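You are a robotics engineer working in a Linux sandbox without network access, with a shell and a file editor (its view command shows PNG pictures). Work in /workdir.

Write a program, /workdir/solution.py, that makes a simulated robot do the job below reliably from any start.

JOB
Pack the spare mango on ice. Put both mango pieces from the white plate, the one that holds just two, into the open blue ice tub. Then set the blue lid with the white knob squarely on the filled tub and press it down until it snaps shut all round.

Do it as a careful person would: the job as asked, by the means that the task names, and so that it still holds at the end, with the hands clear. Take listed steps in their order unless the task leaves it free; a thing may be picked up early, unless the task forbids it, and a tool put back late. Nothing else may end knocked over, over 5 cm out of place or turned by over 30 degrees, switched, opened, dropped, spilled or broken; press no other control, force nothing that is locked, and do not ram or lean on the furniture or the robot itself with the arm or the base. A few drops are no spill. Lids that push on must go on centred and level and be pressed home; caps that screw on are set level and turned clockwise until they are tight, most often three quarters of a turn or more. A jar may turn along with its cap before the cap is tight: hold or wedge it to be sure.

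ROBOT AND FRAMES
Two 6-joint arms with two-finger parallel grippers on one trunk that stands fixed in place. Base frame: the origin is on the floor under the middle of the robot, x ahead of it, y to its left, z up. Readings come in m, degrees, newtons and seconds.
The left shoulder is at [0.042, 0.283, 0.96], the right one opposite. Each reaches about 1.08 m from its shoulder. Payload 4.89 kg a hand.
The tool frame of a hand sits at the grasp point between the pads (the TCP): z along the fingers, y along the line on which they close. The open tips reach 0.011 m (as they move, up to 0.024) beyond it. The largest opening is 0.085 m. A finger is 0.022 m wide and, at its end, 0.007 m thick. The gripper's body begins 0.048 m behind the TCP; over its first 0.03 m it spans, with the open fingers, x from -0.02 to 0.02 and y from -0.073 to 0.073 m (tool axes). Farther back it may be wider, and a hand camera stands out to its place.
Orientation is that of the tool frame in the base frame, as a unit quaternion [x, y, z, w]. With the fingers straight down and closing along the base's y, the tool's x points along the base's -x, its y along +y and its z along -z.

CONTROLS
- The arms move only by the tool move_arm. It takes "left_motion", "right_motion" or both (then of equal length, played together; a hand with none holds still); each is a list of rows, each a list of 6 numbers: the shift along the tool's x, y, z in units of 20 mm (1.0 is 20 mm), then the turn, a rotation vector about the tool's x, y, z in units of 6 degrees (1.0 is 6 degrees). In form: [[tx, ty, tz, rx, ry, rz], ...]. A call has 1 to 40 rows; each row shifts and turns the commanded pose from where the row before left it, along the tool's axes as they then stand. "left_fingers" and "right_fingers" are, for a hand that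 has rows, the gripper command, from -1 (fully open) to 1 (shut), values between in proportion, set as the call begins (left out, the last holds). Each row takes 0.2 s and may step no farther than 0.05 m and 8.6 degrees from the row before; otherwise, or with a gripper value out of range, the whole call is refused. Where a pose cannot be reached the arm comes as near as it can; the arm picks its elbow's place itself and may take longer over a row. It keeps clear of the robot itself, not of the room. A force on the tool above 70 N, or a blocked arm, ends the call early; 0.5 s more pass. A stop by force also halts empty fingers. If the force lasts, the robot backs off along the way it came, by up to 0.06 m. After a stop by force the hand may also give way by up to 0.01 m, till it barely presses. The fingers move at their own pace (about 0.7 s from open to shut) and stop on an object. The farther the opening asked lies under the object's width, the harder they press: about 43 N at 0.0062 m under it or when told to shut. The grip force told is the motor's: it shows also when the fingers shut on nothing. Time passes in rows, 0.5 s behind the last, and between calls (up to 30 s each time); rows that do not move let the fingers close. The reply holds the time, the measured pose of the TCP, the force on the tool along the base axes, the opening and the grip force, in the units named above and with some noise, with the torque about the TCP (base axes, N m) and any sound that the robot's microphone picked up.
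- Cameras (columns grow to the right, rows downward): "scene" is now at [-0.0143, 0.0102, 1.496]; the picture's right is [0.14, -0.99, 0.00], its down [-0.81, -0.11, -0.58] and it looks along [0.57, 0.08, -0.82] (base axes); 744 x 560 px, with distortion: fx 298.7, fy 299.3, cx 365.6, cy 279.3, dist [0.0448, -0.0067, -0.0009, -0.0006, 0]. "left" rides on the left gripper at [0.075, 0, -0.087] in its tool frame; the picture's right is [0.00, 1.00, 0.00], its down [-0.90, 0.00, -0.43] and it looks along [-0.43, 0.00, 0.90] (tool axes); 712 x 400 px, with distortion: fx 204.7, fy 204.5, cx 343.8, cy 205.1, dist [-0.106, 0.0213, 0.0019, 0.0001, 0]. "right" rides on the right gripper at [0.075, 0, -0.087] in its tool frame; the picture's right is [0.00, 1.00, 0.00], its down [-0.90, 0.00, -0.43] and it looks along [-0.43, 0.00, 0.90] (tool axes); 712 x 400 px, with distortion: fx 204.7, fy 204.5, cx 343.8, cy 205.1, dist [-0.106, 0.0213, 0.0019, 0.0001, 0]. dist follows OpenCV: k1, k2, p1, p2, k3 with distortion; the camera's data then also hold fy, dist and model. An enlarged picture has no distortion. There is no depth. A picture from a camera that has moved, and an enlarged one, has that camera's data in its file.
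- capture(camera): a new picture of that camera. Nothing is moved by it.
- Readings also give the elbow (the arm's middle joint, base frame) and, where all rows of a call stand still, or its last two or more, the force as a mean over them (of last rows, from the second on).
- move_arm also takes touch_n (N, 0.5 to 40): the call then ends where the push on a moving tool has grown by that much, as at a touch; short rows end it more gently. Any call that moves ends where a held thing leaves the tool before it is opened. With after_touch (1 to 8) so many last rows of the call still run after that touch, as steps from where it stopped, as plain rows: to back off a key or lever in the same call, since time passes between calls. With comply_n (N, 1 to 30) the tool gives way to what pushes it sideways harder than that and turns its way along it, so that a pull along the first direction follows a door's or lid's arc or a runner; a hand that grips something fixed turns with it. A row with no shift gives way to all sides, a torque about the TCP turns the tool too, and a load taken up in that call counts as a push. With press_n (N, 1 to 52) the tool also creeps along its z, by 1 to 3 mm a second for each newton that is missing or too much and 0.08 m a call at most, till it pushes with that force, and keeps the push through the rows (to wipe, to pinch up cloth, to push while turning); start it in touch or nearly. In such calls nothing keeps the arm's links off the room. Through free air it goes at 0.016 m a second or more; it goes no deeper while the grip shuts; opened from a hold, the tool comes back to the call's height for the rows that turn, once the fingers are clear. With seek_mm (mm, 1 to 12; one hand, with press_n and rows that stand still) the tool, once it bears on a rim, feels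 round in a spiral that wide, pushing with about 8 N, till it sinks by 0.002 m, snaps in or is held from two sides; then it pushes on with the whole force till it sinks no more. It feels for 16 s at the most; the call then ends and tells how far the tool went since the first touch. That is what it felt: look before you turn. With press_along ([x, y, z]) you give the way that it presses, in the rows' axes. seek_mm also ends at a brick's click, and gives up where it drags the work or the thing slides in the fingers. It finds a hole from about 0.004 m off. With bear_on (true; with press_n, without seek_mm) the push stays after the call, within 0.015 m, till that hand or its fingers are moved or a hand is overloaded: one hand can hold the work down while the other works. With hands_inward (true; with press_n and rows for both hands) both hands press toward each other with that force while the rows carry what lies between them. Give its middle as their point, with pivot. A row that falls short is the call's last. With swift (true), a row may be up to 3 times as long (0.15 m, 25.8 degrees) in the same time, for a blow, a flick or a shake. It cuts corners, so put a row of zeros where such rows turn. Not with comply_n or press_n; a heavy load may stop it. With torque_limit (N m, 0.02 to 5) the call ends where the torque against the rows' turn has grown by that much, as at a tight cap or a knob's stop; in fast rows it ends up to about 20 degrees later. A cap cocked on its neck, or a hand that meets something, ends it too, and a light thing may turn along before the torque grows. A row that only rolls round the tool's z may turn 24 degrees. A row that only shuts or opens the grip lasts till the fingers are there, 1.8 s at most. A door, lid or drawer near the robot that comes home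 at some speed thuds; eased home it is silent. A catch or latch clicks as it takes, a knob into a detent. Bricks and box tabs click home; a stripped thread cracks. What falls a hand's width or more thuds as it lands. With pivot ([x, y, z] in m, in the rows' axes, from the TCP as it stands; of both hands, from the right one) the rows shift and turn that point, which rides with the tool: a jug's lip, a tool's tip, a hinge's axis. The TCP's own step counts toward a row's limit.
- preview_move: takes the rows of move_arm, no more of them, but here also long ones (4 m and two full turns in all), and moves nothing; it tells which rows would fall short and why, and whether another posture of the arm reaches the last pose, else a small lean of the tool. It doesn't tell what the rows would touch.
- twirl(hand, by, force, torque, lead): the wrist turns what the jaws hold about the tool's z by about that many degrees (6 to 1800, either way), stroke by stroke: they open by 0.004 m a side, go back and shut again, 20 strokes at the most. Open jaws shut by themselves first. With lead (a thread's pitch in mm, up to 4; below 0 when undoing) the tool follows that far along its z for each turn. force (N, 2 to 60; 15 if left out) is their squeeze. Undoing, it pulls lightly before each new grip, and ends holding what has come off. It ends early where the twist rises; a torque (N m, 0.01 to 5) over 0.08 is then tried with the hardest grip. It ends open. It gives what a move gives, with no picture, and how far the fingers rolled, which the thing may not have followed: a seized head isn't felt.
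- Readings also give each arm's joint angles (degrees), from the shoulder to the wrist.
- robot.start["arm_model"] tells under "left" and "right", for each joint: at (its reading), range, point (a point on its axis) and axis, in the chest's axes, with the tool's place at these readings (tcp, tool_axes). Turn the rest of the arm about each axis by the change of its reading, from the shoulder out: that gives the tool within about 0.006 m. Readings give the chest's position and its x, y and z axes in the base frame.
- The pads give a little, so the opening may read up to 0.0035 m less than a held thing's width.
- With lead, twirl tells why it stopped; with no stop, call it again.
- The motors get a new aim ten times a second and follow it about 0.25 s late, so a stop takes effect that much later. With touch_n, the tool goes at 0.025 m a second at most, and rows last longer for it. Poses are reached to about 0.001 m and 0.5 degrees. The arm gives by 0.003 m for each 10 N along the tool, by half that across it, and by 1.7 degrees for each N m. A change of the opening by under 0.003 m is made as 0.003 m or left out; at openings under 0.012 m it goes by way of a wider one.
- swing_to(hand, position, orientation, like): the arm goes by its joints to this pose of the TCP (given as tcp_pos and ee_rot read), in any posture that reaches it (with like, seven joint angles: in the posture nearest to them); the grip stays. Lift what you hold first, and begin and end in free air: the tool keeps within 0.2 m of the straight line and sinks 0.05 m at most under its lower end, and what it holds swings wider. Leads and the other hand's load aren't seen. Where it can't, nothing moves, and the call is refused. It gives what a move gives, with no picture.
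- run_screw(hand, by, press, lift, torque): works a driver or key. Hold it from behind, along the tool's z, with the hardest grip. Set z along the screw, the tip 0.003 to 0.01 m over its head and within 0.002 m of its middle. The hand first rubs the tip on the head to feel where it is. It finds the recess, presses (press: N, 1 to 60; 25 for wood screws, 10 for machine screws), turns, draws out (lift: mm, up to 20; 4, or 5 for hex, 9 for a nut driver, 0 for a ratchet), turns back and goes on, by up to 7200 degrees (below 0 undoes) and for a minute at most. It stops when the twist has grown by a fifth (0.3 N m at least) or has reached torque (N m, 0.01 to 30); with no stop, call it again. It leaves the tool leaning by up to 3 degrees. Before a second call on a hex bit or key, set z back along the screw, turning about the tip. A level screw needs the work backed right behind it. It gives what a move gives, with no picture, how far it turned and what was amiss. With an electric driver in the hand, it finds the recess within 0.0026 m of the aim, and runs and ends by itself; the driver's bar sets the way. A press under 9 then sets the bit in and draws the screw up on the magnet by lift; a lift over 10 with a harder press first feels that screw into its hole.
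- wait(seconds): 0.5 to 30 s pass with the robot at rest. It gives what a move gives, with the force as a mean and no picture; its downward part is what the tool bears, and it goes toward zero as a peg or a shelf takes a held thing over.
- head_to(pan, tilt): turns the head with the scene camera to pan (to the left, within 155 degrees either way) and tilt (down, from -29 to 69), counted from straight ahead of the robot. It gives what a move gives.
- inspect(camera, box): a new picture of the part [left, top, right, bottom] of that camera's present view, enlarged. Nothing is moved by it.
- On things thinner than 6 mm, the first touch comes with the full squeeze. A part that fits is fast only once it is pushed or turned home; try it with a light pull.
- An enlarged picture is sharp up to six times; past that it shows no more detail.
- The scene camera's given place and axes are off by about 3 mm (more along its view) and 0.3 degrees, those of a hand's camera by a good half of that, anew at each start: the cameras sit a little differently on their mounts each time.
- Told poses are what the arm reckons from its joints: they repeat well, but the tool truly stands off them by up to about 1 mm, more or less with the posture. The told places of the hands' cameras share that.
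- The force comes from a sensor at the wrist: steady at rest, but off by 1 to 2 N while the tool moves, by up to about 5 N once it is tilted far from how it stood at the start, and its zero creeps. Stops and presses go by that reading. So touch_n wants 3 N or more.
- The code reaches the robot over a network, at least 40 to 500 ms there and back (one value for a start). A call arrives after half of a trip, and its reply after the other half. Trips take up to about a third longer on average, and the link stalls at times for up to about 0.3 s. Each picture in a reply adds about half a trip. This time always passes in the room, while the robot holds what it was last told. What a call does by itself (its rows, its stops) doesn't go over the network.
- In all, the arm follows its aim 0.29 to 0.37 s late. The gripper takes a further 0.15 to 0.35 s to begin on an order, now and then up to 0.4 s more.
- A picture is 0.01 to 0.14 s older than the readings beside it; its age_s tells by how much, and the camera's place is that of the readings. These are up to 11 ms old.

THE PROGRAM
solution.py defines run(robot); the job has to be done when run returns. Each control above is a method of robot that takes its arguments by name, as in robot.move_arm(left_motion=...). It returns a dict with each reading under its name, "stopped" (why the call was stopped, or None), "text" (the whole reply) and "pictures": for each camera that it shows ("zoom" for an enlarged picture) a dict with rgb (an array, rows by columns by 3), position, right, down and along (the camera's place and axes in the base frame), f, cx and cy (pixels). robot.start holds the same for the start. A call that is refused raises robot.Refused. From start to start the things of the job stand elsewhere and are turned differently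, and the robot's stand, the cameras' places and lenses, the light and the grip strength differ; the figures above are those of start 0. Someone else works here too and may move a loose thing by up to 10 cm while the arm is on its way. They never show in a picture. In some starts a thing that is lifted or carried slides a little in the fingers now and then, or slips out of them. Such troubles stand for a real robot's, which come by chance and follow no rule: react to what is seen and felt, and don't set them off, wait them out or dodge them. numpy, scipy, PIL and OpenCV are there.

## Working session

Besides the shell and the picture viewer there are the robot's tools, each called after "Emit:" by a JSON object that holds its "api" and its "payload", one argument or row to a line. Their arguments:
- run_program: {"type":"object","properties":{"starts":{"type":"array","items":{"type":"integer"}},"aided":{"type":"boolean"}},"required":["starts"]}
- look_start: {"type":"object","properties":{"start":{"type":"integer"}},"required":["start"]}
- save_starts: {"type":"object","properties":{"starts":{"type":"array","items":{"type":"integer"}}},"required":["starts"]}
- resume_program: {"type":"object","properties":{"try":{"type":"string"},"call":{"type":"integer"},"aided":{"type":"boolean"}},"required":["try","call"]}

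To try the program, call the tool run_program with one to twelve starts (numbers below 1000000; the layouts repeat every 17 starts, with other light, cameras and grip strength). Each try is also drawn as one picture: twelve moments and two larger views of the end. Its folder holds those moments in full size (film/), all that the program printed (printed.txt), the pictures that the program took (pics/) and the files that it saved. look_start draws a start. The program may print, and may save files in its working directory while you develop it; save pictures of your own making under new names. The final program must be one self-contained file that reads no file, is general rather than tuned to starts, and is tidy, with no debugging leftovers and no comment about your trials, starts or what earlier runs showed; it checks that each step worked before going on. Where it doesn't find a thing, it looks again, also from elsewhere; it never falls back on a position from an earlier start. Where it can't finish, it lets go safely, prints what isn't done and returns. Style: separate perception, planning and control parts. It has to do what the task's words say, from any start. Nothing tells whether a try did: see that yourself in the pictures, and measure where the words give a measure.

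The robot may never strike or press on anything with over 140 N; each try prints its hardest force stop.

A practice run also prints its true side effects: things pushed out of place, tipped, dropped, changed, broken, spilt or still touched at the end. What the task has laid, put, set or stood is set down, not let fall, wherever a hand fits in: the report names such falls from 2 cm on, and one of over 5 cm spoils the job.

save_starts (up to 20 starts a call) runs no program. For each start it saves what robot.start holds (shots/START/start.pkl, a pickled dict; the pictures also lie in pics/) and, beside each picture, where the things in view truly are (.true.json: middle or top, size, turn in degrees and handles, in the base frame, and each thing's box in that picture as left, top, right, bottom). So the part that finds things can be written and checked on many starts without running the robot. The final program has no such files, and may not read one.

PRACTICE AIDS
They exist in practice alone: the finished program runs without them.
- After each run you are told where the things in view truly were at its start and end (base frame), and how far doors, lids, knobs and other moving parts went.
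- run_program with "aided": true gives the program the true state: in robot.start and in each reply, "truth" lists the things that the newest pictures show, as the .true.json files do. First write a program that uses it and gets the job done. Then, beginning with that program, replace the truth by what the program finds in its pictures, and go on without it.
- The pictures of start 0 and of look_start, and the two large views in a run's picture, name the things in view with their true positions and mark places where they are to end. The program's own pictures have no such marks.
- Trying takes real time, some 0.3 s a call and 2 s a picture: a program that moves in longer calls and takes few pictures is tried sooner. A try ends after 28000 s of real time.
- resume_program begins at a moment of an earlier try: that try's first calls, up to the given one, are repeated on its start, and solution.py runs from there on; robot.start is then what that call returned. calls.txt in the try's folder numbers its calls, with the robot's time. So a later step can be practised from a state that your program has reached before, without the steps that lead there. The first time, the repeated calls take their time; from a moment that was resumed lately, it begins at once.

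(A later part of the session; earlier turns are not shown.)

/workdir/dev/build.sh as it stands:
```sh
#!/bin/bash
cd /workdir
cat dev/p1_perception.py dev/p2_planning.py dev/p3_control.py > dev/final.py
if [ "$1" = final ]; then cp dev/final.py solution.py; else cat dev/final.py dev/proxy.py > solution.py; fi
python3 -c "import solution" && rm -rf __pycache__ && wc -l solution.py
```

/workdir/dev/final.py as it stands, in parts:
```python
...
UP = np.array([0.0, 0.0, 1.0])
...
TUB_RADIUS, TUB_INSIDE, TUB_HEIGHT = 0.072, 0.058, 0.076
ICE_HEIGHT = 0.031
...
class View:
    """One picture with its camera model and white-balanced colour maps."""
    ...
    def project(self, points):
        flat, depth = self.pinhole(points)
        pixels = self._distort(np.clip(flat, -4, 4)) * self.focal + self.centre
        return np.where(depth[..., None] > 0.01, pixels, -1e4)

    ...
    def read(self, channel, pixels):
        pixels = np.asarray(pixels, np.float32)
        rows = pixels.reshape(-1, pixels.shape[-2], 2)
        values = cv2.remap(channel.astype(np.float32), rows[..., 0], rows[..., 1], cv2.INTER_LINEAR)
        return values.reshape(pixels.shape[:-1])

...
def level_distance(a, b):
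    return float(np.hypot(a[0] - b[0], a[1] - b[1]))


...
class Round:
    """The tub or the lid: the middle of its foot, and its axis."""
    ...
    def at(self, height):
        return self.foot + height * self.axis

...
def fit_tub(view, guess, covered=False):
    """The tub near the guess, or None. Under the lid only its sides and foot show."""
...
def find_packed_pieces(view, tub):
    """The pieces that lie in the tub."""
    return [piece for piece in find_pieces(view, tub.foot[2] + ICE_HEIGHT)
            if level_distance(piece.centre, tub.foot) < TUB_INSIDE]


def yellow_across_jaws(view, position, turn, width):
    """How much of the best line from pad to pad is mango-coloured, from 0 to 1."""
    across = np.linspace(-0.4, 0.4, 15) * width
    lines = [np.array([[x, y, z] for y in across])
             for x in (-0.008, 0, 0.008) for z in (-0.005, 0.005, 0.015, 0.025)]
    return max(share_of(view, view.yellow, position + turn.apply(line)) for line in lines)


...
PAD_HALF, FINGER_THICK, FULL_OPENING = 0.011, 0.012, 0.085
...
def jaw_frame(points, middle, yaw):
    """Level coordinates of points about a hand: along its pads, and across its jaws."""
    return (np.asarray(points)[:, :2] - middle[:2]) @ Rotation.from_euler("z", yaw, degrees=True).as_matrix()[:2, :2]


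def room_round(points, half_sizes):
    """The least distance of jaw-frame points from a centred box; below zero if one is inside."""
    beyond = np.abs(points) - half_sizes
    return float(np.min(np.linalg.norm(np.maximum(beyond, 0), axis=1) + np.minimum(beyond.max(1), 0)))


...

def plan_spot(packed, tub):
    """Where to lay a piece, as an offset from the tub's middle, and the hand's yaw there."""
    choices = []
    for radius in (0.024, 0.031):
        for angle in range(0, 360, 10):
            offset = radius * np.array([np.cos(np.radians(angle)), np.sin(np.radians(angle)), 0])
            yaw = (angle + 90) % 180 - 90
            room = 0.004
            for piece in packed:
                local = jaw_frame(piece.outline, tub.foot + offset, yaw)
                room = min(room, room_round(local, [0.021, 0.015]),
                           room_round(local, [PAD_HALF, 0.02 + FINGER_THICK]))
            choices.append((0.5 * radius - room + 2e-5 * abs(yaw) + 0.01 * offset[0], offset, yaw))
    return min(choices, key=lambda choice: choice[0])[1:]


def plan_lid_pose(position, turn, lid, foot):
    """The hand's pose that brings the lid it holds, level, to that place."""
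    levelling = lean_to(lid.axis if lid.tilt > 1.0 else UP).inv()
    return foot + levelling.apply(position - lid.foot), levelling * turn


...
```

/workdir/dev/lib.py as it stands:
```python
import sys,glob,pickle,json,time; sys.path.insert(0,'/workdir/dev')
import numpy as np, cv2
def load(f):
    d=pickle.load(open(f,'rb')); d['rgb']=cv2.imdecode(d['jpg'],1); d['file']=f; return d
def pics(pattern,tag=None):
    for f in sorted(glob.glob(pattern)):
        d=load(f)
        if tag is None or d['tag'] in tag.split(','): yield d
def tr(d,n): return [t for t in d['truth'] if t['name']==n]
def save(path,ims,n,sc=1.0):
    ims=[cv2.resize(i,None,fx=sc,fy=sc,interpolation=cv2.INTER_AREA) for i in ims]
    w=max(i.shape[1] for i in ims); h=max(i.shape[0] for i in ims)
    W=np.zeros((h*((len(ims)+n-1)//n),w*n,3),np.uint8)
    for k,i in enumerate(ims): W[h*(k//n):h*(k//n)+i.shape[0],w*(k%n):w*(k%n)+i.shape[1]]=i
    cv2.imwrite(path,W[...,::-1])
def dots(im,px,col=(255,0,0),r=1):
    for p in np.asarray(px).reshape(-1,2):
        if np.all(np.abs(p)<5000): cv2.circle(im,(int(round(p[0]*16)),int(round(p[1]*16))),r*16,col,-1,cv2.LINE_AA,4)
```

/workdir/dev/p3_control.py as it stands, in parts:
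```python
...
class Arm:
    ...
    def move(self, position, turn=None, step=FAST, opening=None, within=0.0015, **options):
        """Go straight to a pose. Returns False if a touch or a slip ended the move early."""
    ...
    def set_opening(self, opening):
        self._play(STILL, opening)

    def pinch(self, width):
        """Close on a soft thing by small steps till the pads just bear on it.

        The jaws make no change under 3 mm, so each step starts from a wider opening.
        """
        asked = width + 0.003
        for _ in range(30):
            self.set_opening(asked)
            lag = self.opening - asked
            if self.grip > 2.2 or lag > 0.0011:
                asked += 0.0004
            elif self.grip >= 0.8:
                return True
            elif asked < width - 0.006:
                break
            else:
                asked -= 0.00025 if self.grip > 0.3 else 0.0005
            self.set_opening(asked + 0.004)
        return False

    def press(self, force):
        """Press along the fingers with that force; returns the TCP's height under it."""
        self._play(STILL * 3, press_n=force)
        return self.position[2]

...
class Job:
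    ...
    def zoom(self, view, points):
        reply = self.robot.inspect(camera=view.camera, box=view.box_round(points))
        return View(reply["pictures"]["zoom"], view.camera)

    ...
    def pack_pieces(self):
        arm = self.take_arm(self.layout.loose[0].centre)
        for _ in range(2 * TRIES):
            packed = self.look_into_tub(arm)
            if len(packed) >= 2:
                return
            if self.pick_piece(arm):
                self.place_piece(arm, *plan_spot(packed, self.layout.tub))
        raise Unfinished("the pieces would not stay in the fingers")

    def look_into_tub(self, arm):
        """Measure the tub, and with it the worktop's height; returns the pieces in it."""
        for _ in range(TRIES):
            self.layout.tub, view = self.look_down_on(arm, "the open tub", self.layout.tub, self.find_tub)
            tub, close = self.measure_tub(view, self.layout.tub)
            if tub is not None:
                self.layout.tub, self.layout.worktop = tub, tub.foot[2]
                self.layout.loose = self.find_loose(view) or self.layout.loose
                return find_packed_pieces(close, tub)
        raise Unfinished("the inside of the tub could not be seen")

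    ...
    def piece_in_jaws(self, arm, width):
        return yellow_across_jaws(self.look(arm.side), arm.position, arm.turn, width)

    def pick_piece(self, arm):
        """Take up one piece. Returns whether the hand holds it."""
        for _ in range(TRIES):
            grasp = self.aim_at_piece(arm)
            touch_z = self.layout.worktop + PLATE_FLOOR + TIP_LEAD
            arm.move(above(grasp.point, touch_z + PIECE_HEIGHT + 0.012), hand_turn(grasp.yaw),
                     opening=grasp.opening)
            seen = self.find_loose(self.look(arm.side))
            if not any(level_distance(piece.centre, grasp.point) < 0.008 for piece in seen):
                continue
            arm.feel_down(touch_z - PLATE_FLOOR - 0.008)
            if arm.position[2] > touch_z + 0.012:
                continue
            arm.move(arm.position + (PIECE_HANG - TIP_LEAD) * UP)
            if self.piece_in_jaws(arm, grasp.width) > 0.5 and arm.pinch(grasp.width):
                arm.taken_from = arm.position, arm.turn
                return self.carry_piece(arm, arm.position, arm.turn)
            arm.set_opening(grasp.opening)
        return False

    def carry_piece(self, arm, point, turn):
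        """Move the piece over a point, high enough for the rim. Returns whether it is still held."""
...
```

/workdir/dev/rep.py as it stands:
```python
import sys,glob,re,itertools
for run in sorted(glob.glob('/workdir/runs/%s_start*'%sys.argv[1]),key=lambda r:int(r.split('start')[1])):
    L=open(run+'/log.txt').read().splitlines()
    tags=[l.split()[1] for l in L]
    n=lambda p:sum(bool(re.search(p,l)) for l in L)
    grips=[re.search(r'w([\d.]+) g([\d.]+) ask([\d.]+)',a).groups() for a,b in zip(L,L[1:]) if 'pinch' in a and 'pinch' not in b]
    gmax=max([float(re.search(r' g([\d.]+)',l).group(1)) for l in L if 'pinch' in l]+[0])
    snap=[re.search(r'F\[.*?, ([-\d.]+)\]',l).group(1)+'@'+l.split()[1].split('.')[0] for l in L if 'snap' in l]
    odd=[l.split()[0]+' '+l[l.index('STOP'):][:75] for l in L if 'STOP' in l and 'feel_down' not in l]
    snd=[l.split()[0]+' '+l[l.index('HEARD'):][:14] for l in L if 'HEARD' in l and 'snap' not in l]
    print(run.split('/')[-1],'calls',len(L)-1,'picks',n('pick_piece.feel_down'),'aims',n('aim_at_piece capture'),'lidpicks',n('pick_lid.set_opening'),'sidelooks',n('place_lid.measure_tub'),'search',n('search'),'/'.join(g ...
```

```bash
cd /workdir; python3 - <<'E'
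s=open('dev/p1_perception.py').read()
s=s.replace('''def yellow_across_jaws''','''def find_ice(view, tub):
    """The middles of the ice cubes, which look bluer than the tub's floor round them."""
    offsets = np.stack([*np.mgrid[-60:61, -60:61], np.zeros((121, 121))], -1) * 0.001
    grid = tub.at(ICE_HEIGHT - 0.004) + offsets
    pixels = view.project(grid)
    bare = (np.linalg.norm(offsets, axis=-1) < TUB_INSIDE - 0.01) \\
        & ~ndimage.binary_dilation(view.read(view.yellow, pixels) > 0.1, iterations=5)
    tint = view.read(view.tint, pixels) * bare
    near, wide = (ndimage.gaussian_filter(tint, mm) / (ndimage.gaussian_filter(1.0 * bare, mm) + 1e-3)
                  for mm in (3, 12))
    contrast = ndimage.gaussian_filter((near - wide) * bare, 5)
    return grid[(contrast == ndimage.maximum_filter(contrast, 21)) & (contrast > 0.2 * contrast.max())]


def yellow_across_jaws''')
open('dev/p1_perception.py','w').write(s)
s=open('dev/p2_planning.py').read()
a=s.index('def plan_spot'); b=s.index('def plan_lid_pose')
s=s[:a]+'''def plan_spot(tub, packed, ice):
    """Where to lay a piece, as an offset from the tub's middle, and the hand's yaw there.

    The piece points at the middle, with its outer half on a cube and clear of the other piece.
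    """
    choices = []
    for radius in (0.026, 0.031):
        for angle in range(0, 360, 4):
            outward = np.array([np.cos(np.radians(angle)), np.sin(np.radians(angle)), 0])
            spot, yaw = tub.foot + radius * outward, (angle + 90) % 180 - 90
            room = 0.002
            for piece in packed:
                local = jaw_frame(piece.outline, spot, yaw)
                room = min(room, room_round(local, [0.018, 0.012]),
                           room_round(local, [PAD_HALF, 0.02 + FINGER_THICK]))
            off_ice = min((level_distance(cube, spot + 0.01 * outward) for cube in ice), default=0)
            cost = radius - 3 * room + 0.5 * off_ice + 4e-5 * abs(yaw) + 0.002 * outward[0]
            choices.append((cost, radius * outward, yaw))
    return min(choices, key=lambda choice: choice[0])[1:]


'''+s[b:]
open('dev/p2_planning.py','w').write(s)
s=open('dev/p3_control.py').read()
s=s.replace('''            packed = self.look_into_tub(arm)
''','''            packed, ice = self.look_into_tub(arm)
''').replace("*plan_spot(packed, self.layout.tub)","*plan_spot(self.layout.tub, packed, ice)")
s=s.replace("returns the pieces in it.","returns the pieces and the ice in it.").replace("return find_packed_pieces(close, tub)","return find_packed_pieces(close, tub), find_ice(close, tub)")
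a=s.index('    def pinch'); b=s.index('    def press(self')
s=s[:a]+'''    def pinch(self, width):
        """Close on a soft thing by small steps till the pads just bear on it, also when it hangs.

        The jaws make no change under 3 mm, so each step starts from a wider opening.
        """
        rest, asked = self.position, width + 0.003
        for _ in range(30):
            self.set_opening(asked)
            if self.grip > 2.2 or self.opening - asked > 0.0011:
                asked += 0.0004
            elif self.grip >= 0.8:
                self.move(rest + 0.008 * UP, step=0.004)
                if self.grip >= 0.6:
                    return True
                self.move(rest, step=0.004)
                asked -= 0.00025
            elif asked > width - 0.006:
                asked -= 0.00025 if self.grip > 0.3 else 0.0005
            else:
                break
            self.set_opening(asked + 0.004)
        return False

'''+s[b:]
s=s.replace('''            if self.piece_in_jaws(arm, grasp.width) > 0.5 and arm.pinch(grasp.width):
                arm.taken_from = arm.position, arm.turn
                return self.carry_piece(arm, arm.position, arm.turn)
''','''            pose = arm.position, arm.turn
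            if self.piece_in_jaws(arm, grasp.width) > 0.5 and arm.pinch(grasp.width):
                arm.taken_from = pose
                return self.carry_piece(arm, *pose)
''')
open('dev/p3_control.py','w').write(s)
E
dev/build.sh
cat > dev/dbg10.py <<'E'
from lib import *
from final import *
np.set_printoptions(precision=1,suppress=True,linewidth=200)
for run in sorted(glob.glob('runs/01[34]_start*')):
    o=run[5:]
    for k,d in enumerate(list(pics(f'{run}/pic_*zoom.pkl','look_into_tub.measure_tub'))[:2]):
        v=View(d,'left'); t=tr(d,'ice tub')[0]; tub=fit_tub(v,Round(np.array(t['centre'])-[0,0,.038]))
        ice=find_ice(v,tub); pk=find_packed_pieces(v,tub); off,yaw=plan_spot(tub,pk,ice)
        a=np.degrees(np.arctan2(off[1],off[0]))
        o+=' | n%d packed %d angle %d r%.0f err %d'%(len(ice),len(pk),a,np.linalg.norm(off)*1e3,(a-t['yaw']+36)%72-36)
    print(o)
E
python3 dev/dbg10.py
```

```text
1034 solution.py
013_start7 | n7 packed 0 angle -152 r26 err 7 | n6 packed 1 angle 48 r26 err -9
013_start8 | n7 packed 0 angle -160 r26 err 7 | n6 packed 1 angle 44 r26 err -4
014_start10 | n6 packed 0 angle -176 r26 err 9 | n6 packed 1 angle 27 r26 err -3
014_start11 | n7 packed 0 angle 156 r26 err 10 | n6 packed 1 angle 64 r26 err -10
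014_start12 | n6 packed 0 angle -176 r26 err 7 | n6 packed 1 angle 27 r26 err -4
014_start13 | n6 packed 0 angle 152 r26 err -10 | n6 packed 1 angle -55 r26 err -2
014_start14 | n7 packed 0 angle -144 r26 err 1 | n6 packed 1 angle -4 r26 err -3
014_start15 | n6 packed 0 angle -156 r26 err 7 | n6 packed 1 angle 48 r26 err -4
014_start16 | n6 packed 0 angle 168 r26 err 10 | n6 packed 1 angle 7 r26 err -6
014_start17 | n6 packed 0 angle -176 r26 err 8 | n5 packed 1 angle 24 r26 err -7
014_start7 | n7 packed 0 angle -152 r26 err 7 | n6 packed 1 angle 48 r26 err -9
014_start9 | n6 packed 0 angle -172 r26 err 7 | n6 packed 1 angle 31 r26 err -5
```

Emit:
{"api": "run_program", "payload": {
  "starts": [101,102,103,104,105,106,107,108,109,110,111,112]
}}

```text
start 101: the program ran to its end; ended at 190 s after 122 calls; force stops 0; side effects: none; picture: runs/015_start101/film.png
truly, at the start (base frame, m): mango piece middle [0.558, 0.151, 0.867], turned -91.0 degrees; ice tub middle [0.578, -0.063, 0.888], turned 86.0 degrees; mango piece middle [0.56, 0.21, 0.867], turned -90.0 degrees; drinking glass middle [0.74, -0.27, 0.912], turned -50.0 degrees; drinking glass middle [0.75, -0.4, 0.912], turned -30.0 degrees; ice tub lid middle [0.56, -0.25, 0.871], turned -90.0 degrees; drinking glass middle [0.725, -0.15, 0.912], turned -70.0 degrees; side plate middle [0.56, 0.18, 0.86], turned -90.0 degrees; ice cube middle [0.598, -0.095, 0.87], turned -58.0 degrees; ice cube middle [0.578, -0.063, 0.87], turned 86.0 degrees; ice cube middle [0.615, -0.054, 0.87], turned 14.0 degrees; mango piece middle [0.845, 0.282, 1.126], turned -67.0 degrees; drinking glass middle [0.735, -0.03, 0.912], turned -90.0 degrees; tea strainer middle [0.735, 0.125,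 0.874], turned 78.0 degrees; mango piece middle [0.857, 0.31, 1.17], turned -100.0 degrees; mango piece middle [0.868, 0.291, 1.109], turned 113.0 degrees
truly, at the end (base frame, m): mango piece middle [0.557, -0.051, 0.891], turned -20.0 degrees; ice tub middle [0.577, -0.064, 0.888], turned 86.0 degrees; mango piece middle [0.602, -0.058, 0.892], turned 4.0 degrees; side plate middle [0.56, 0.18, 0.86], turned -90.0 degrees
truly, parts that move: blender speed dial turns from 0 (shut) to 120 (open) degrees: 0 at the start, 0 to 0 on the way, 0 at the end; pulse button slides from 0 (shut) to 3 (open) mm: -0 at the start, -0 to -0 on the way, -0 at the end; right counter cupboard door turns from 0 (shut) to 108 (open) degrees: 0 at the start, 0 to 0 on the way, 0 at the end
Both mango pieces are in the tub and its lid is snapped shut.
calls 122 clock 189.4

start 102: the program ran to its end; ended at 220 s after 130 calls; force stops 0; side effects: none; picture: runs/015_start102/film.png
truly, at the start (base frame, m): mango piece middle [0.658, 0.152, 0.867], turned -91.0 degrees; ice tub middle [0.633, -0.029, 0.888], turned -113.0 degrees; mango piece middle [0.66, 0.21, 0.867], turned -90.0 degrees; side plate middle [0.66, 0.18, 0.86], turned -90.0 degrees; mango piece middle [0.945, 0.283, 1.126], turned -67.0 degrees; mango piece middle [0.957, 0.31, 1.17], turned -100.0 degrees; mango piece middle [0.968, 0.291, 1.109], turned 113.0 degrees; blender speed dial middle [0.895, 0.3, 0.936], turned to 0.0 degrees (shut 0.0, open 120.0); spoon middle [0.815, 0.34, 0.859], turned -84.0 degrees; blender jar middle [0.977, 0.32, 1.116], turned 123.0 degrees; mango piece middle [0.997, 0.282, 1.14], turned -165.0 degrees; tea strainer middle [0.835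, 0.125, 0.874], turned 78.0 degrees; clear filler cap middle [0.99, 0.3, 1.243], turned 123.0 degrees; blender lid middle [0.99, 0.3, 1.234], turned 123.0 degrees; mango piece middle [0.991, 0.322, 1.13], turned -169.0 degrees; pulse button middle [0.903, 0.32, 0.902], slid to -0.0 (shut 0.0, open 0.003)
truly, at the end (base frame, m): mango piece middle [0.61, -0.03, 0.891], turned 8.0 degrees; ice tub middle [0.632, -0.029, 0.888], turned -113.0 degrees; mango piece middle [0.657, -0.018, 0.892], turned 20.0 degrees
truly, parts that move: blender speed dial turns from 0 (shut) to 120 (open) degrees: 0 at the start, 0 to 0 on the way, 0 at the end; pulse button slides from 0 (shut) to 3 (open) mm: -0 at the start, -0 to -0 on the way, -0 at the end; left counter cupboard door turns from 0 (shut) to 108 (open) degrees: 0 at the start, 0 to 0 on the way, 0 at the end; right counter cupboard door turns from 0 (shut) to 108 (open) degrees: 0 at the start, 0 to 0 on the way, 0 at the end
Both mango pieces are in the tub and its lid is snapped shut.
calls 130 clock 220.3

start 103: the program ran to its end; ended at 234 s after 132 calls; force stops 0; side effects: none; picture: runs/015_start103/film.png
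truly, at the start (base frame, m): mango piece middle [0.658, 0.101, 0.867], turned -91.0 degrees; ice tub middle [0.613, -0.058, 0.888], turned -2.0 degrees; mango piece middle [0.66, 0.16, 0.867], turned -90.0 degrees; ice tub lid middle [0.66, -0.3, 0.871], turned -90.0 degrees; side plate middle [0.66, 0.13, 0.86], turned -90.0 degrees; drinking glass middle [0.825, -0.2, 0.912], turned -70.0 degrees
truly, at the end (base frame, m): mango piece middle [0.593, -0.07, 0.891], turned 39.0 degrees; ice tub middle [0.613, -0.058, 0.888], turned -2.0 degrees; mango piece middle [0.639, -0.062, 0.892], turned -17.0 degrees
truly, parts that move: blender speed dial turns from 0 (shut) to 120 (open) degrees: 0 at the start, 0 to 0 on the way, 0 at the end; pulse button slides from 0 (shut) to 3 (open) mm: -0 at the start, -0 to -0 on the way, -0 at the end; left counter cupboard door turns from 0 (shut) to 108 (open) degrees: 0 at the start, 0 to 0 on the way, 0 at the end; right counter cupboard door turns from 0 (shut) to 108 (open) degrees: 0 at the start, 0 to 0 on the way, 0 at the end
Both mango pieces are in the tub and its lid is snapped shut.
calls 132 clock 233.9

start 104: the program ran to its end; ended at 219 s after 126 calls; force stops 0; side effects: none; picture: runs/015_start104/film.png
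truly, at the start (base frame, m): mango piece middle [0.608, 0.101, 0.867], turned -91.0 degrees; ice tub middle [0.631, -0.13, 0.888], turned 174.0 degrees; mango piece middle [0.61, 0.16, 0.867], turned -90.0 degrees; side plate middle [0.61, 0.13, 0.86], turned -90.0 degrees; tea strainer middle [0.785, 0.075, 0.874], turned 78.0 degrees; blender speed dial middle [0.845, 0.25, 0.936], turned to 0.0 degrees (shut 0.0, open 120.0); spoon middle [0.765, 0.29, 0.859], turned -84.0 degrees; mango piece middle [0.907, 0.26, 1.17], turned -100.0 degrees; ice tub lid middle [0.61, -0.3, 0.871], turned -90.0 degrees; ice cube middle [0.664, -0.111, 0.87], turned 30.0 degrees; blender jar middle [0.927, 0.27, 1.116], turned 123.0 degrees; pulse button middle [0.853, 0.269, 0.902], slid to -0.0 (shut 0.0, open 0.003); drinking glass middle [0.785, -0.08, 0.912], turned -90.0 degrees; blender lid middle [0.94, 0.25, 1.234], turned 123.0 degrees; drinking glass middle [0.775, -0.2, 0.912], turned -70.0 degrees; drinking glass middle [0.79, -0.32, 0.912], turned -50.0 degrees
truly, at the end (base frame, m): mango piece middle [0.607, -0.135, 0.891], turned -7.0 degrees; ice tub middle [0.631, -0.13, 0.888], turned 174.0 degrees; mango piece middle [0.655, -0.121, 0.892], turned 15.0 degrees
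truly, parts that move: blender speed dial turns from 0 (shut) to 120 (open) degrees: 0 at the start, 0 to 0 on the way, 0 at the end; pulse button slides from 0 (shut) to 3 (open) mm: -0 at the start, -0 to -0 on the way, -0 at the end; left counter cupboard door turns from 0 (shut) to 108 (open) degrees: 0 at the start, 0 to 0 on the way, 0 at the end; right counter cupboard door turns from 0 (shut) to 108 (open) degrees: 0 at the start, 0 to 0 on the way, 0 at the end
Both mango pieces are in the tub and its lid is snapped shut.
calls 126 clock 218.6

start 105: the program ran to its end; ended at 209 s after 123 calls; force stops 0; side effects: none; picture: runs/015_start105/film.png
truly, at the start (base frame, m): mango piece middle [0.608, 0.151, 0.867], turned -91.0 degrees; ice tub middle [0.613, -0.067, 0.888], turned 159.0 degrees; mango piece middle [0.61, 0.21, 0.867], turned -90.0 degrees; ice tub lid middle [0.61, -0.25, 0.871], turned -90.0 degrees; side plate middle [0.61, 0.18, 0.86], turned -90.0 degrees; drinking glass middle [0.79, -0.27, 0.912], turned -50.0 degrees; drinking glass middle [0.775, -0.15, 0.912], turned -70.0 degrees; drinking glass middle [0.8, -0.4, 0.912], turned -30.0 degrees; mango piece middle [0.895, 0.282, 1.126], turned -67.0 degrees; drinking glass middle [0.785, -0.03, 0.912], turned -90.0 degrees; mango piece middle [0.907, 0.31, 1.17], turned -100.0 degrees; tea strainer middle [0.785, 0.125, 0.874], turned 78.0 degrees; mango piece middle [0.918, 0.291, 1.109], turned 113.0 degrees; blender speed dial middle [0.845, 0.3, 0.936], turned to 0.0 degrees (shut 0.0, open 120.0); spoon middle [0.765, 0.34, 0.859], turned -84.0 degrees; mango piece middle [0.931, 0.304, 1.156], turned -106.0 degrees
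truly, at the end (base frame, m): mango piece middle [0.591, -0.061, 0.891], turned -7.0 degrees; ice tub middle [0.613, -0.067, 0.888], turned 159.0 degrees; mango piece middle [0.639, -0.066, 0.891], turned 0.0 degrees
truly, parts that move: blender speed dial turns from 0 (shut) to 120 (open) degrees: 0 at the start, 0 to 0 on the way, 0 at the end; pulse button slides from 0 (shut) to 3 (open) mm: -0 at the start, -0 to -0 on the way, -0 at the end; left counter cupboard door turns from 0 (shut) to 108 (open) degrees: 0 at the start, 0 to 0 on the way, 0 at the end; right counter cupboard door turns from 0 (shut) to 108 (open) degrees: 0 at the start, 0 to 0 on the way, 0 at the end
Both mango pieces are in the tub and its lid is snapped shut.
calls 123 clock 208.9

start 106: the program ran to its end; ended at 195 s after 125 calls; force stops 0; side effects: none; picture: runs/015_start106/film.png
truly, at the start (base frame, m): mango piece middle [0.608, 0.152, 0.867], turned -91.0 degrees; ice tub middle [0.633, -0.024, 0.888], turned -104.0 degrees; mango piece middle [0.61, 0.21, 0.867], turned -90.0 degrees; side plate middle [0.61, 0.18, 0.86], turned -90.0 degrees; mango piece middle [0.895, 0.283, 1.126], turned -67.0 degrees; ice tub lid middle [0.61, -0.25, 0.871], turned -90.0 degrees; mango piece middle [0.907, 0.31, 1.17], turned -100.0 degrees; mango piece middle [0.918, 0.291, 1.109], turned 113.0 degrees; blender speed dial middle [0.845, 0.3, 0.936], turned to 0.0 degrees (shut 0.0, open 120.0); spoon middle [0.765, 0.34, 0.859], turned -84.0 degrees; tea strainer middle [0.785, 0.125, 0.874], turned 78.0 degrees; mango piece middle [0.947, 0.282, 1.14], turned -165.0 degrees; clear filler cap middle [0.94, 0.3, 1.243], turned 123.0 degrees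; blender lid middle [0.94, 0.3, 1.234], turned 123.0 degrees; blender jar middle [0.927, 0.32, 1.116], turned 123.0 degrees; mango piece middle [0.941, 0.322, 1.13], turned -169.0 degrees
truly, at the end (base frame, m): mango piece middle [0.609, -0.029, 0.891], turned 9.0 degrees; ice tub middle [0.632, -0.024, 0.888], turned -104.0 degrees; mango piece middle [0.652, -0.042, 0.892], turned -49.0 degrees
truly, parts that move: blender speed dial turns from 0 (shut) to 120 (open) degrees: 0 at the start, 0 to 0 on the way, 0 at the end; pulse button slides from 0 (shut) to 3 (open) mm: -0 at the start, -0 to -0 on the way, -0 at the end; left counter cupboard door turns from 0 (shut) to 108 (open) degrees: 0 at the start, 0 to 0 on the way, 0 at the end; right counter cupboard door turns from 0 (shut) to 108 (open) degrees: 0 at the start, 0 to 0 on the way, 0 at the end
Both mango pieces are in the tub and its lid is snapped shut.
calls 125 clock 194.5

start 107: the program ran to its end; ended at 186 s after 126 calls; force stops 0; side effects: none; picture: runs/015_start107/film.png
truly, at the start (base frame, m): mango piece middle [0.558, 0.102, 0.867], turned -91.0 degrees; ice tub middle [0.512, -0.117, 0.888], turned 118.0 degrees; mango piece middle [0.56, 0.16, 0.867], turned -90.0 degrees; side plate middle [0.56, 0.13, 0.86], turned -90.0 degrees; ice tub lid middle [0.56, -0.3, 0.871], turned -90.0 degrees; ice cube middle [0.538, -0.09, 0.87], turned 46.0 degrees; ice cube middle [0.546, -0.134, 0.87], turned -26.0 degrees; ice cube middle [0.512, -0.117, 0.87], turned 118.0 degrees; mango piece middle [0.845, 0.233, 1.126], turned -67.0 degrees; drinking glass middle [0.74, -0.32, 0.912], turned -50.0 degrees; drinking glass middle [0.725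, -0.2, 0.912], turned -70.0 degrees; mango piece middle [0.857, 0.26, 1.17], turned -100.0 degrees; tea strainer middle [0.735, 0.075, 0.874], turned 78.0 degrees; mango piece middle [0.868, 0.241, 1.109], turned 113.0 degrees; blender speed dial middle [0.795, 0.25, 0.936], turned to 0.0 degrees (shut 0.0, open 120.0); spoon middle [0.715, 0.29, 0.859], turned -84.0 degrees
truly, at the end (base frame, m): mango piece middle [0.488, -0.12, 0.891], turned 19.0 degrees; ice tub middle [0.511, -0.117, 0.888], turned 118.0 degrees; mango piece middle [0.533, -0.099, 0.892], turned 31.0 degrees; ice tub lid middle [0.511, -0.117, 0.943], turned -90.0 degrees; ice cube middle [0.507, -0.155, 0.87], turned -98.0 degrees
truly, parts that move: blender speed dial turns from 0 (shut) to 120 (open) degrees: 0 at the start, 0 to 0 on the way, 0 at the end; pulse button slides from 0 (shut) to 3 (open) mm: -0 at the start, -0 to -0 on the way, -0 at the end; right counter cupboard door turns from 0 (shut) to 108 (open) degrees: 0 at the start, 0 to 0 on the way, 0 at the end
Both mango pieces are in the tub and its lid is snapped shut.
calls 126 clock 185.7

start 108: the program ran to its end; ended at 183 s after 127 calls; force stops 0; side effects: none; picture: runs/015_start108/film.png
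truly, at the start (base frame, m): mango piece middle [0.608, 0.202, 0.867], turned -91.0 degrees; ice tub middle [0.6, 0.033, 0.888], turned 94.0 degrees; mango piece middle [0.61, 0.26, 0.867], turned -90.0 degrees; ice tub lid middle [0.61, -0.2, 0.871], turned -90.0 degrees; drinking glass middle [0.775, -0.1, 0.912], turned -70.0 degrees; drinking glass middle [0.79, -0.22, 0.912], turned -50.0 degrees; drinking glass middle [0.8, -0.35, 0.912], turned -30.0 degrees; side plate middle [0.61, 0.23, 0.86], turned -90.0 degrees; drinking glass middle [0.785, 0.02, 0.912], turned -90.0 degrees; mango piece middle [0.895, 0.333, 1.126], turned -67.0 degrees; mango piece middle [0.907, 0.36, 1.17], turned -100.0 degrees
truly, at the end (base frame, m): mango piece middle [0.576, 0.03, 0.891], turned -10.0 degrees; ice tub middle [0.6, 0.032, 0.888], turned 94.0 degrees; mango piece middle [0.624, 0.039, 0.891], turned 11.0 degrees; side plate middle [0.61, 0.23, 0.86], turned -90.0 degrees
truly, parts that move: blender speed dial turns from 0 (shut) to 120 (open) degrees: 0 at the start, 0 to 0 on the way, 0 at the end; pulse button slides from 0 (shut) to 3 (open) mm: -0 at the start, -0 to -0 on the way, -0 at the end; left counter cupboard door turns from 0 (shut) to 108 (open) degrees: 0 at the start, 0 to 0 on the way, 0 at the end; right counter cupboard door turns from 0 (shut) to 108 (open) degrees: 0 at the start, 0 to 0 on the way, 0 at the end
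Both mango pieces are in the tub and its lid is snapped shut.
calls 127 clock 183.0

start 109: the program ran to its end; ended at 198 s after 127 calls; force stops 0; side effects: none; picture: runs/015_start109/film.png
truly, at the start (base frame, m): mango piece middle [0.608, 0.151, 0.867], turned -91.0 degrees; ice tub middle [0.577, -0.043, 0.888], turned 129.0 degrees; mango piece middle [0.61, 0.21, 0.867], turned -90.0 degrees; ice tub lid middle [0.61, -0.25, 0.871], turned -90.0 degrees; drinking glass middle [0.775, -0.15, 0.912], turned -70.0 degrees; drinking glass middle [0.79, -0.27, 0.912], turned -50.0 degrees
truly, at the end (base frame, m): mango piece middle [0.555, -0.037, 0.89], turned -11.0 degrees; ice tub middle [0.577, -0.043, 0.888], turned 129.0 degrees; mango piece middle [0.581, -0.069, 0.892], turned -89.0 degrees
truly, parts that move: blender speed dial turns from 0 (shut) to 120 (open) degrees: 0 at the start, 0 to 0 on the way, 0 at the end; pulse button slides from 0 (shut) to 3 (open) mm: -0 at the start, -0 to -0 on the way, -0 at the end; left counter cupboard door turns from 0 (shut) to 108 (open) degrees: 0 at the start, 0 to 0 on the way, 0 at the end; right counter cupboard door turns from 0 (shut) to 108 (open) degrees: 0 at the start, 0 to 0 on the way, 0 at the end
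Both mango pieces are in the tub and its lid is snapped shut.
calls 127 clock 197.8

start 110: the program ran to its end; ended at 192 s after 132 calls; force stops 0; side effects: none; picture: runs/015_start110/film.png
truly, at the start (base frame, m): mango piece middle [0.608, 0.151, 0.867], turned -91.0 degrees; ice tub middle [0.546, -0.054, 0.888], turned -24.0 degrees; mango piece middle [0.61, 0.21, 0.867], turned -90.0 degrees; ice tub lid middle [0.61, -0.25, 0.871], turned -90.0 degrees; ice cube middle [0.571, -0.026, 0.87], turned 48.0 degrees; drinking glass middle [0.775, -0.15, 0.912], turned -70.0 degrees; drinking glass middle [0.79, -0.27, 0.912], turned -50.0 degrees; drinking glass middle [0.785, -0.03, 0.912], turned -90.0 degrees; side plate middle [0.61, 0.18, 0.86], turned -90.0 degrees; drinking glass middle [0.8, -0.4, 0.912], turned -30.0 degrees
truly, at the end (base frame, m): mango piece middle [0.522, -0.061, 0.891], turned 19.0 degrees; ice tub middle [0.546, -0.054, 0.888], turned -24.0 degrees; mango piece middle [0.566, -0.04, 0.892], turned 35.0 degrees
truly, parts that move: blender speed dial turns from 0 (shut) to 120 (open) degrees: 0 at the start, 0 to 0 on the way, 0 at the end; pulse button slides from 0 (shut) to 3 (open) mm: -0 at the start, -0 to -0 on the way, -0 at the end; left counter cupboard door turns from 0 (shut) to 108 (open) degrees: 0 at the start, 0 to 0 on the way, 0 at the end; right counter cupboard door turns from 0 (shut) to 108 (open) degrees: 0 at the start, 0 to 0 on the way, 0 at the end
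Both mango pieces are in the tub and its lid is snapped shut.
calls 132 clock 191.8

start 111: the program ran to its end; ended at 208 s after 122 calls; force stops 0; side effects: none; picture: runs/015_start111/film.png
truly, at the start (base frame, m): mango piece middle [0.608, 0.101, 0.867], turned -91.0 degrees; ice tub middle [0.58, -0.121, 0.888], turned -107.0 degrees; mango piece middle [0.61, 0.16, 0.867], turned -90.0 degrees; side plate middle [0.61, 0.13, 0.86], turned -90.0 degrees; ice tub lid middle [0.61, -0.3, 0.871], turned -90.0 degrees; tea strainer middle [0.785, 0.075, 0.874], turned 78.0 degrees; mango piece middle [0.907, 0.26, 1.17], turned -100.0 degrees; blender speed dial middle [0.845, 0.25, 0.936], turned to 0.0 degrees (shut 0.0, open 120.0); spoon middle [0.765, 0.29, 0.859], turned -84.0 degrees; drinking glass middle [0.775, -0.2, 0.912], turned -70.0 degrees; blender jar middle [0.927, 0.27, 1.116], turned 123.0 degrees; drinking glass middle [0.79, -0.32, 0.912], turned -50.0 degrees; pulse button middle [0.853, 0.269, 0.902], slid to -0.0 (shut 0.0, open 0.003); drinking glass middle [0.785, -0.08, 0.912], turned -90.0 degrees; blender lid middle [0.94, 0.25, 1.234], turned 123.0 degrees
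truly, at the end (base frame, m): mango piece middle [0.557, -0.123, 0.891], turned 11.0 degrees; ice tub middle [0.58, -0.121, 0.888], turned -107.0 degrees; mango piece middle [0.599, -0.136, 0.892], turned -48.0 degrees; ice tub lid middle [0.58, -0.121, 0.943], turned -90.0 degrees
truly, parts that move: blender speed dial turns from 0 (shut) to 120 (open) degrees: 0 at the start, 0 to 0 on the way, 0 at the end; pulse button slides from 0 (shut) to 3 (open) mm: -0 at the start, -0 to -0 on the way, -0 at the end; left counter cupboard door turns from 0 (shut) to 108 (open) degrees: 0 at the start, 0 to 0 on the way, 0 at the end; right counter cupboard door turns from 0 (shut) to 108 (open) degrees: 0 at the start, 0 to 0 on the way, 0 at the end
Both mango pieces are in the tub and its lid is snapped shut.
calls 122 clock 208.1

start 112: the program ran to its end; ended at 210 s after 123 calls; force stops 0; side effects: none; picture: runs/015_start112/film.png
truly, at the start (base frame, m): mango piece middle [0.608, 0.151, 0.867], turned -91.0 degrees; ice tub middle [0.629, -0.034, 0.888], turned 103.0 degrees; mango piece middle [0.61, 0.21, 0.867], turned -90.0 degrees; side plate middle [0.61, 0.18, 0.86], turned -90.0 degrees; ice tub lid middle [0.61, -0.25, 0.871], turned -90.0 degrees; tea strainer middle [0.785, 0.125, 0.874], turned 78.0 degrees; mango piece middle [0.907, 0.31, 1.17], turned -100.0 degrees; blender speed dial middle [0.845, 0.3, 0.936], turned to 0.0 degrees (shut 0.0, open 120.0); spoon middle [0.765, 0.34, 0.859], turned -84.0 degrees; drinking glass middle [0.775, -0.15, 0.912], turned -70.0 degrees; drinking glass middle [0.79, -0.27, 0.912], turned -50.0 degrees; mango piece middle [0.918, 0.291, 1.109], turned 113.0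 degrees; mango piece middle [0.947, 0.281, 1.14], turned -165.0 degrees; drinking glass middle [0.785, -0.03, 0.912], turned -90.0 degrees; blender jar middle [0.927, 0.32, 1.116], turned 123.0 degrees; pulse button middle [0.853, 0.319, 0.902], slid to -0.0 (shut 0.0, open 0.003)
truly, at the end (base frame, m): mango piece middle [0.603, -0.035, 0.891], turned 7.0 degrees; ice tub middle [0.629, -0.034, 0.888], turned 103.0 degrees; mango piece middle [0.652, -0.023, 0.892], turned 19.0 degrees
truly, parts that move: blender speed dial turns from 0 (shut) to 120 (open) degrees: 0 at the start, 0 to 0 on the way, 0 at the end; pulse button slides from 0 (shut) to 3 (open) mm: -0 at the start, -0 to -0 on the way, -0 at the end; left counter cupboard door turns from 0 (shut) to 108 (open) degrees: 0 at the start, 0 to 0 on the way, 0 at the end; right counter cupboard door turns from 0 (shut) to 108 (open) degrees: 0 at the start, 0 to 0 on the way, 0 at the end
Both mango pieces are in the tub and its lid is snapped shut.
calls 123 clock 209.3
```

```bash
cd /workdir; dev/build.sh >/dev/null; cp dev/final.py dev/final_v1.py; python3 dev/rep.py 015; ls runs/015_start101 | grep -v pkl; ls runs/015_start101/film; python3 - <<'E'
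from PIL import Image
i=Image.open('/workdir/runs/015_start109/film.png'); print(i.size); i.thumbnail((1400,1400)); i.save('/tmp/a.png')
E
```

```text
calls.txt
film
film.png
log.txt
pics
printed.txt
solution.py
00_0s.png
01_21s.png
02_33s.png
03_50s.png
04_73s.png
05_87s.png
06_105s.png
07_118s.png
08_142s.png
09_160s.png
10_173s.png
11_190s.png
(1280, 1000)Traceback (most recent call last):
  File "/workdir/dev/rep.py", line 6, in <module>
    grips=[re.search(r'w([\d.]+) g([\d.]+) ask([\d.]+)',a).groups() for a,b in zip(L,L[1:]) if 'pinch' in a and 'pinch' not in b]
           ^^^^^^^^^^^^^^^^^^^^^^^^^^^^^^^^^^^^^^^^^^^^^^^^^^^^^^
AttributeError: 'NoneType' object has no attribute 'groups'
```

View /tmp/a.png

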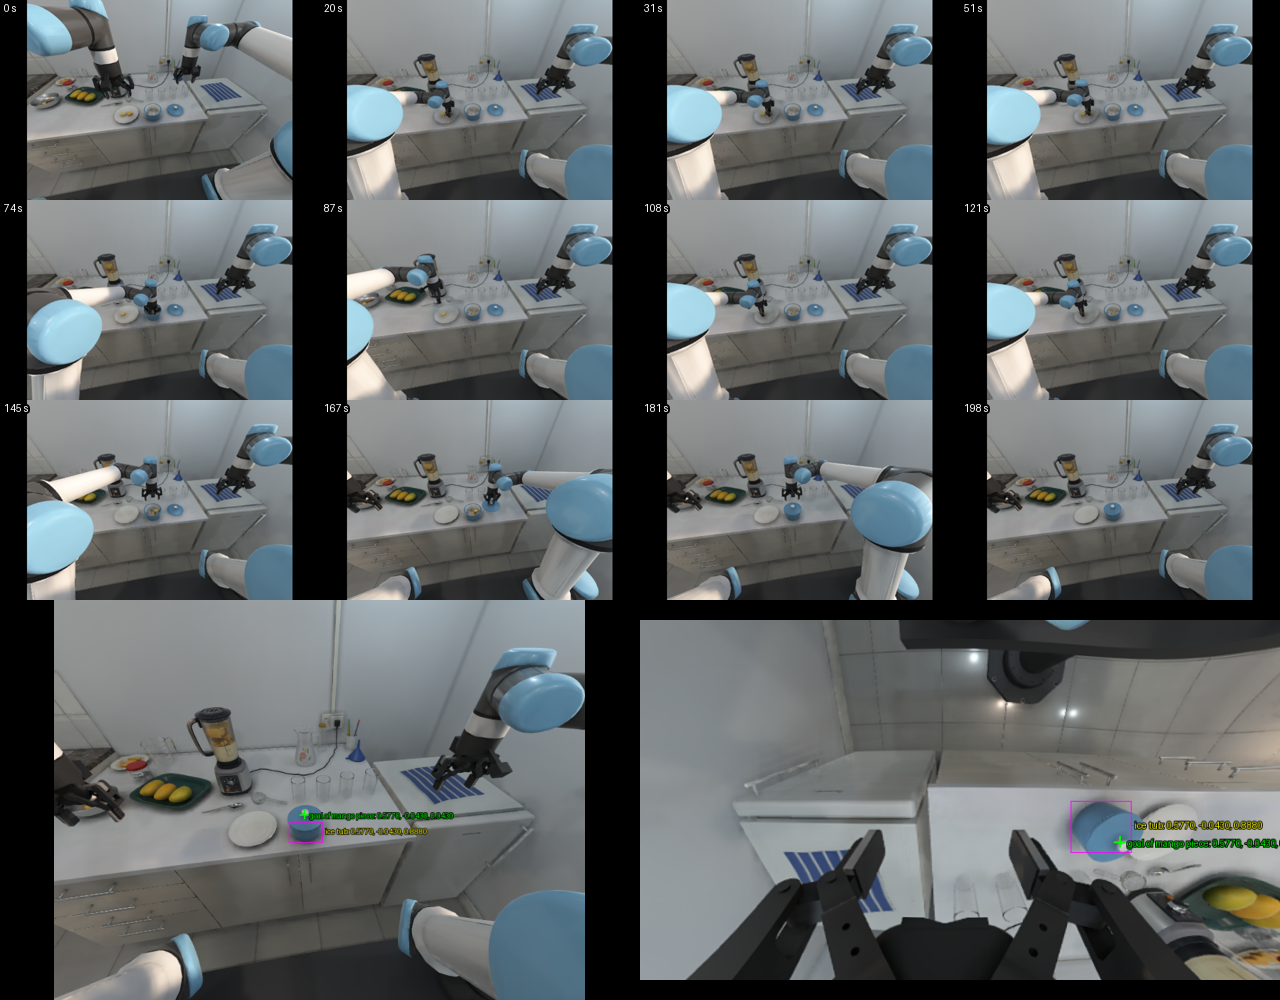

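```bash
cd /workdir; sed -i "s/re.search(r'w(\[\\\\d.\]+) g(\[\\\\d.\]+) ask(\[\\\\d.\]+)',a)/re.search(r'w([\\\\d.]+) g([\\\\d.]+)',a)/; s/'picks',n('pick_piece.feel_down'),/'picks',n('pick_piece.feel_down'),'tests',n('pinch.move'),/" dev/rep.py; python3 dev/rep.py 015
```

```text
015_start101 calls 122 picks 2 tests 4 aims 4 lidpicks 1 sidelooks 1 search 0 0.6/1.2 gmax 1.5 ['17.4@press_lid']  
015_start102 calls 130 picks 2 tests 2 aims 4 lidpicks 1 sidelooks 1 search 0 1.5/0.6 gmax 1.5 ['28.3@press_lid']  
015_start103 calls 132 picks 2 tests 4 aims 4 lidpicks 1 sidelooks 1 search 0 1.6/1.8 gmax 2.8 ['28.2@press_lid'] ['#38 STOP stopped in row 1 (left hand): the held thing left the tool; the comman'] 
015_start104 calls 126 picks 2 tests 2 aims 4 lidpicks 1 sidelooks 1 search 0 1.6/1.4 gmax 1.6 ['27.9@press_lid']  
015_start105 calls 123 picks 2 tests 2 aims 4 lidpicks 1 sidelooks 1 search 0 0.6/0.8 gmax 1.2 ['38.6@press_lid']  
015_start106 calls 125 picks 2 tests 2 aims 4 lidpicks 1 sidelooks 1 search 0 1.9/1.4 gmax 1.9 ['29.2@press_lid']  
015_start107 calls 126 picks 2 tests 4 aims 4 lidpicks 1 sidelooks 1 search 0 0.8/1.8 gmax 1.8 ['30.1@press_lid']  
015_start108 calls 127 picks 2 tests 2 aims 5 lidpicks 1 sidelooks 1 search 0 1.2/0.8 gmax 1.5 ['37.9@press_lid']  
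015_start109 calls 127 picks 2 tests 4 aims 4 lidpicks 1 sidelooks 1 search 0 1.0/1.6 gmax 1.6 ['27.6@press_lid']  
015_start110 calls 132 picks 2 tests 2 aims 4 lidpicks 1 sidelooks 1 search 0 0.8/0.7 gmax 1.2 ['28.4@press_lid'] ['#37 STOP stopped in row 1 (left hand): the held thing left the tool; the comman'] 
015_start111 calls 122 picks 2 tests 2 aims 4 lidpicks 1 sidelooks 1 search 0 1.6/0.9 gmax 1.6 ['17.3@press_lid']  
015_start112 calls 123 picks 2 tests 4 aims 4 lidpicks 1 sidelooks 1 search 0 0.9/0.6 gmax 1.1 ['27.8@press_lid']  
```

```bash
cd /workdir; sed -n 33,48p runs/015_start103/log.txt | cut -c1-150; echo; sed -n 33,45p runs/015_start110/log.txt | cut -c1-150; sed -n 38,40p runs/015_start103/calls.txt | cut -c1-400; python3 - <<'E'
from PIL import Image
i=Image.open('/workdir/runs/015_start109/film.png').crop((260,790,520,860)).resize((1040,280),Image.LANCZOS); i.save('/tmp/a.png')
E
grep -o '"goal[^}]*}' shots/0/pics/000_scene.true.json | head; python3 -c "
import json; d=json.load(open('/workdir/shots/0/pics/000_scene.true.json')); print({k:v for k,v in d.items() if k!='things'})"
```

```text
#32 pick_piece.pinch.set_opening l t55.6 p[0.657, 0.1053, 0.8845] F[-0.2, 0.0, -1.1] w28.8 g1.0 ask28.39
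#33 pick_piece.pinch.move l t57.2 p[0.6568, 0.1053, 0.8916] F[-0.3, 0.0, -1.2] w28.8 g0.3
#34 pick_piece.pinch.move l t58.7 p[0.6571, 0.1052, 0.8859] F[0.5, -0.1, -0.7] w28.8 g1.3
#35 pick_piece.pinch.set_opening l t60.5 p[0.6571, 0.1052, 0.8859] F[0.3, 0.4, -0.6] w32.4 g0.1 ask32.14
#36 pick_piece.pinch.set_opening l t62.0 p[0.6571, 0.1052, 0.8859] F[0.5, 0.2, -0.6] w28.8 g0.0 ask28.14
#37 pick_piece.pinch.set_opening l t63.9 p[0.6571, 0.1052, 0.8859] F[0.3, -0.1, -0.6] w31.7 g0.0 ask31.64
#38 pick_piece.pinch.set_opening l t66.1 p[0.6571, 0.1052, 0.8857] F[-0.4, -0.3, -0.4] w28.1 g0.6 ask27.64 STOP stopped in row 1 (left hand): the held
#39 pick_piece.pinch.set_opening l t68.0 p[0.6572, 0.1052, 0.8859] F[-0.4, -0.6, -0.2] w31.1 g0.0 ask31.39
#40 pick_piece.pinch.set_opening l t69.8 p[0.6572, 0.1052, 0.8859] F[-0.1, -0.6, 0.0] w28.4 g2.8 ask27.39
#41 pick_piece.pinch.set_opening l t71.8 p[0.6572, 0.1051, 0.8859] F[-0.3, -0.6, -0.3] w32.0 g0.1 ask31.79
#42 pick_piece.pinch.set_opening l t73.5 p[0.6572, 0.1052, 0.886] F[-0.2, -0.3, -0.1] w28.4 g1.4 ask27.79
#43 pick_piece.pinch.move l t75.0 p[0.6571, 0.1053, 0.8921] F[0.0, 0.4, -0.7] w28.4 g1.6
#44 pick_piece.carry_piece.move l t77.1 p[0.6569, 0.1051, 0.9737] F[-0.1, -0.2, -0.8] w28.4 g1.2
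#45 pick_piece.carry_piece.piece_in_jaws capture left
#46 place_piece.carry_piece.move l t82.6 p[0.5921, -0.0731, 0.9731] F[-0.4, 0.1, -0.7] w28.4 g1.2
#47 place_piece.carry_piece.piece_in_jaws capture left

#32 pick_piece.pinch.set_opening l t45.6 p[0.6064, 0.1527, 0.8829] F[0.9, 0.2, 0.1] w32.4 g0.0 ask32.43
#33 pick_piece.pinch.set_opening l t47.2 p[0.6064, 0.1527, 0.8829] F[0.7, 0.1, 0.3] w28.8 g0.5 ask28.43
#34 pick_piece.pinch.set_opening l t48.8 p[0.6064, 0.1527, 0.8829] F[1.0, 0.1, 0.3] w32.9 g0.0 ask32.18
#35 pick_piece.pinch.set_opening l t49.9 p[0.6064, 0.1527, 0.8829] F[1.3, 0.1, 0.2] w28.8 g0.3 ask28.18
#36 pick_piece.pinch.set_opening l t51.5 p[0.6064, 0.1527, 0.8829] F[0.9, 0.1, 0.3] w32.0 g0.1 ask31.68
#37 pick_piece.pinch.set_opening l t53.7 p[0.6064, 0.1527, 0.8831] F[1.1, 0.3, 0.4] w31.5 g0.0 ask27.68 STOP stopped in row 1 (left hand): the held th
#38 pick_piece.pinch.set_opening l t54.8 p[0.6064, 0.1527, 0.8831] F[1.1, 0.1, 0.1] w32.0 g0.1 ask32.08
#39 pick_piece.pinch.set_opening l t56.4 p[0.6064, 0.1527, 0.8831] F[0.9, 0.3, 0.3] w28.1 g0.1 ask28.08
#40 pick_piece.pinch.set_opening l t58.0 p[0.6064, 0.1527, 0.8831] F[1.0, 0.1, 0.2] w32.0 g0.0 ask31.58
#41 pick_piece.pinch.set_opening l t59.2 p[0.6064, 0.1527, 0.8831] F[1.2, 0.2, -0.1] w28.1 g0.0 ask27.58
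#42 pick_piece.pinch.set_opening l t60.8 p[0.6064, 0.1527, 0.8831] F[1.1, 0.0, 0.1] w30.8 g0.1 ask31.08
#43 pick_piece.pinch.set_opening l t62.4 p[0.6064, 0.1527, 0.8831] F[1.1, 0.0, 0.3] w27.1 g1.1 ask27.08
#44 pick_piece.pinch.move l t63.5 p[0.6062, 0.1529, 0.8909] F[-0.4, 0.2, -0.3] w27.1 g0.8
38 66.1 s move_arm
39 68.0 s move_arm
40 69.8 s move_arm
{'time_s': 0.0}
```

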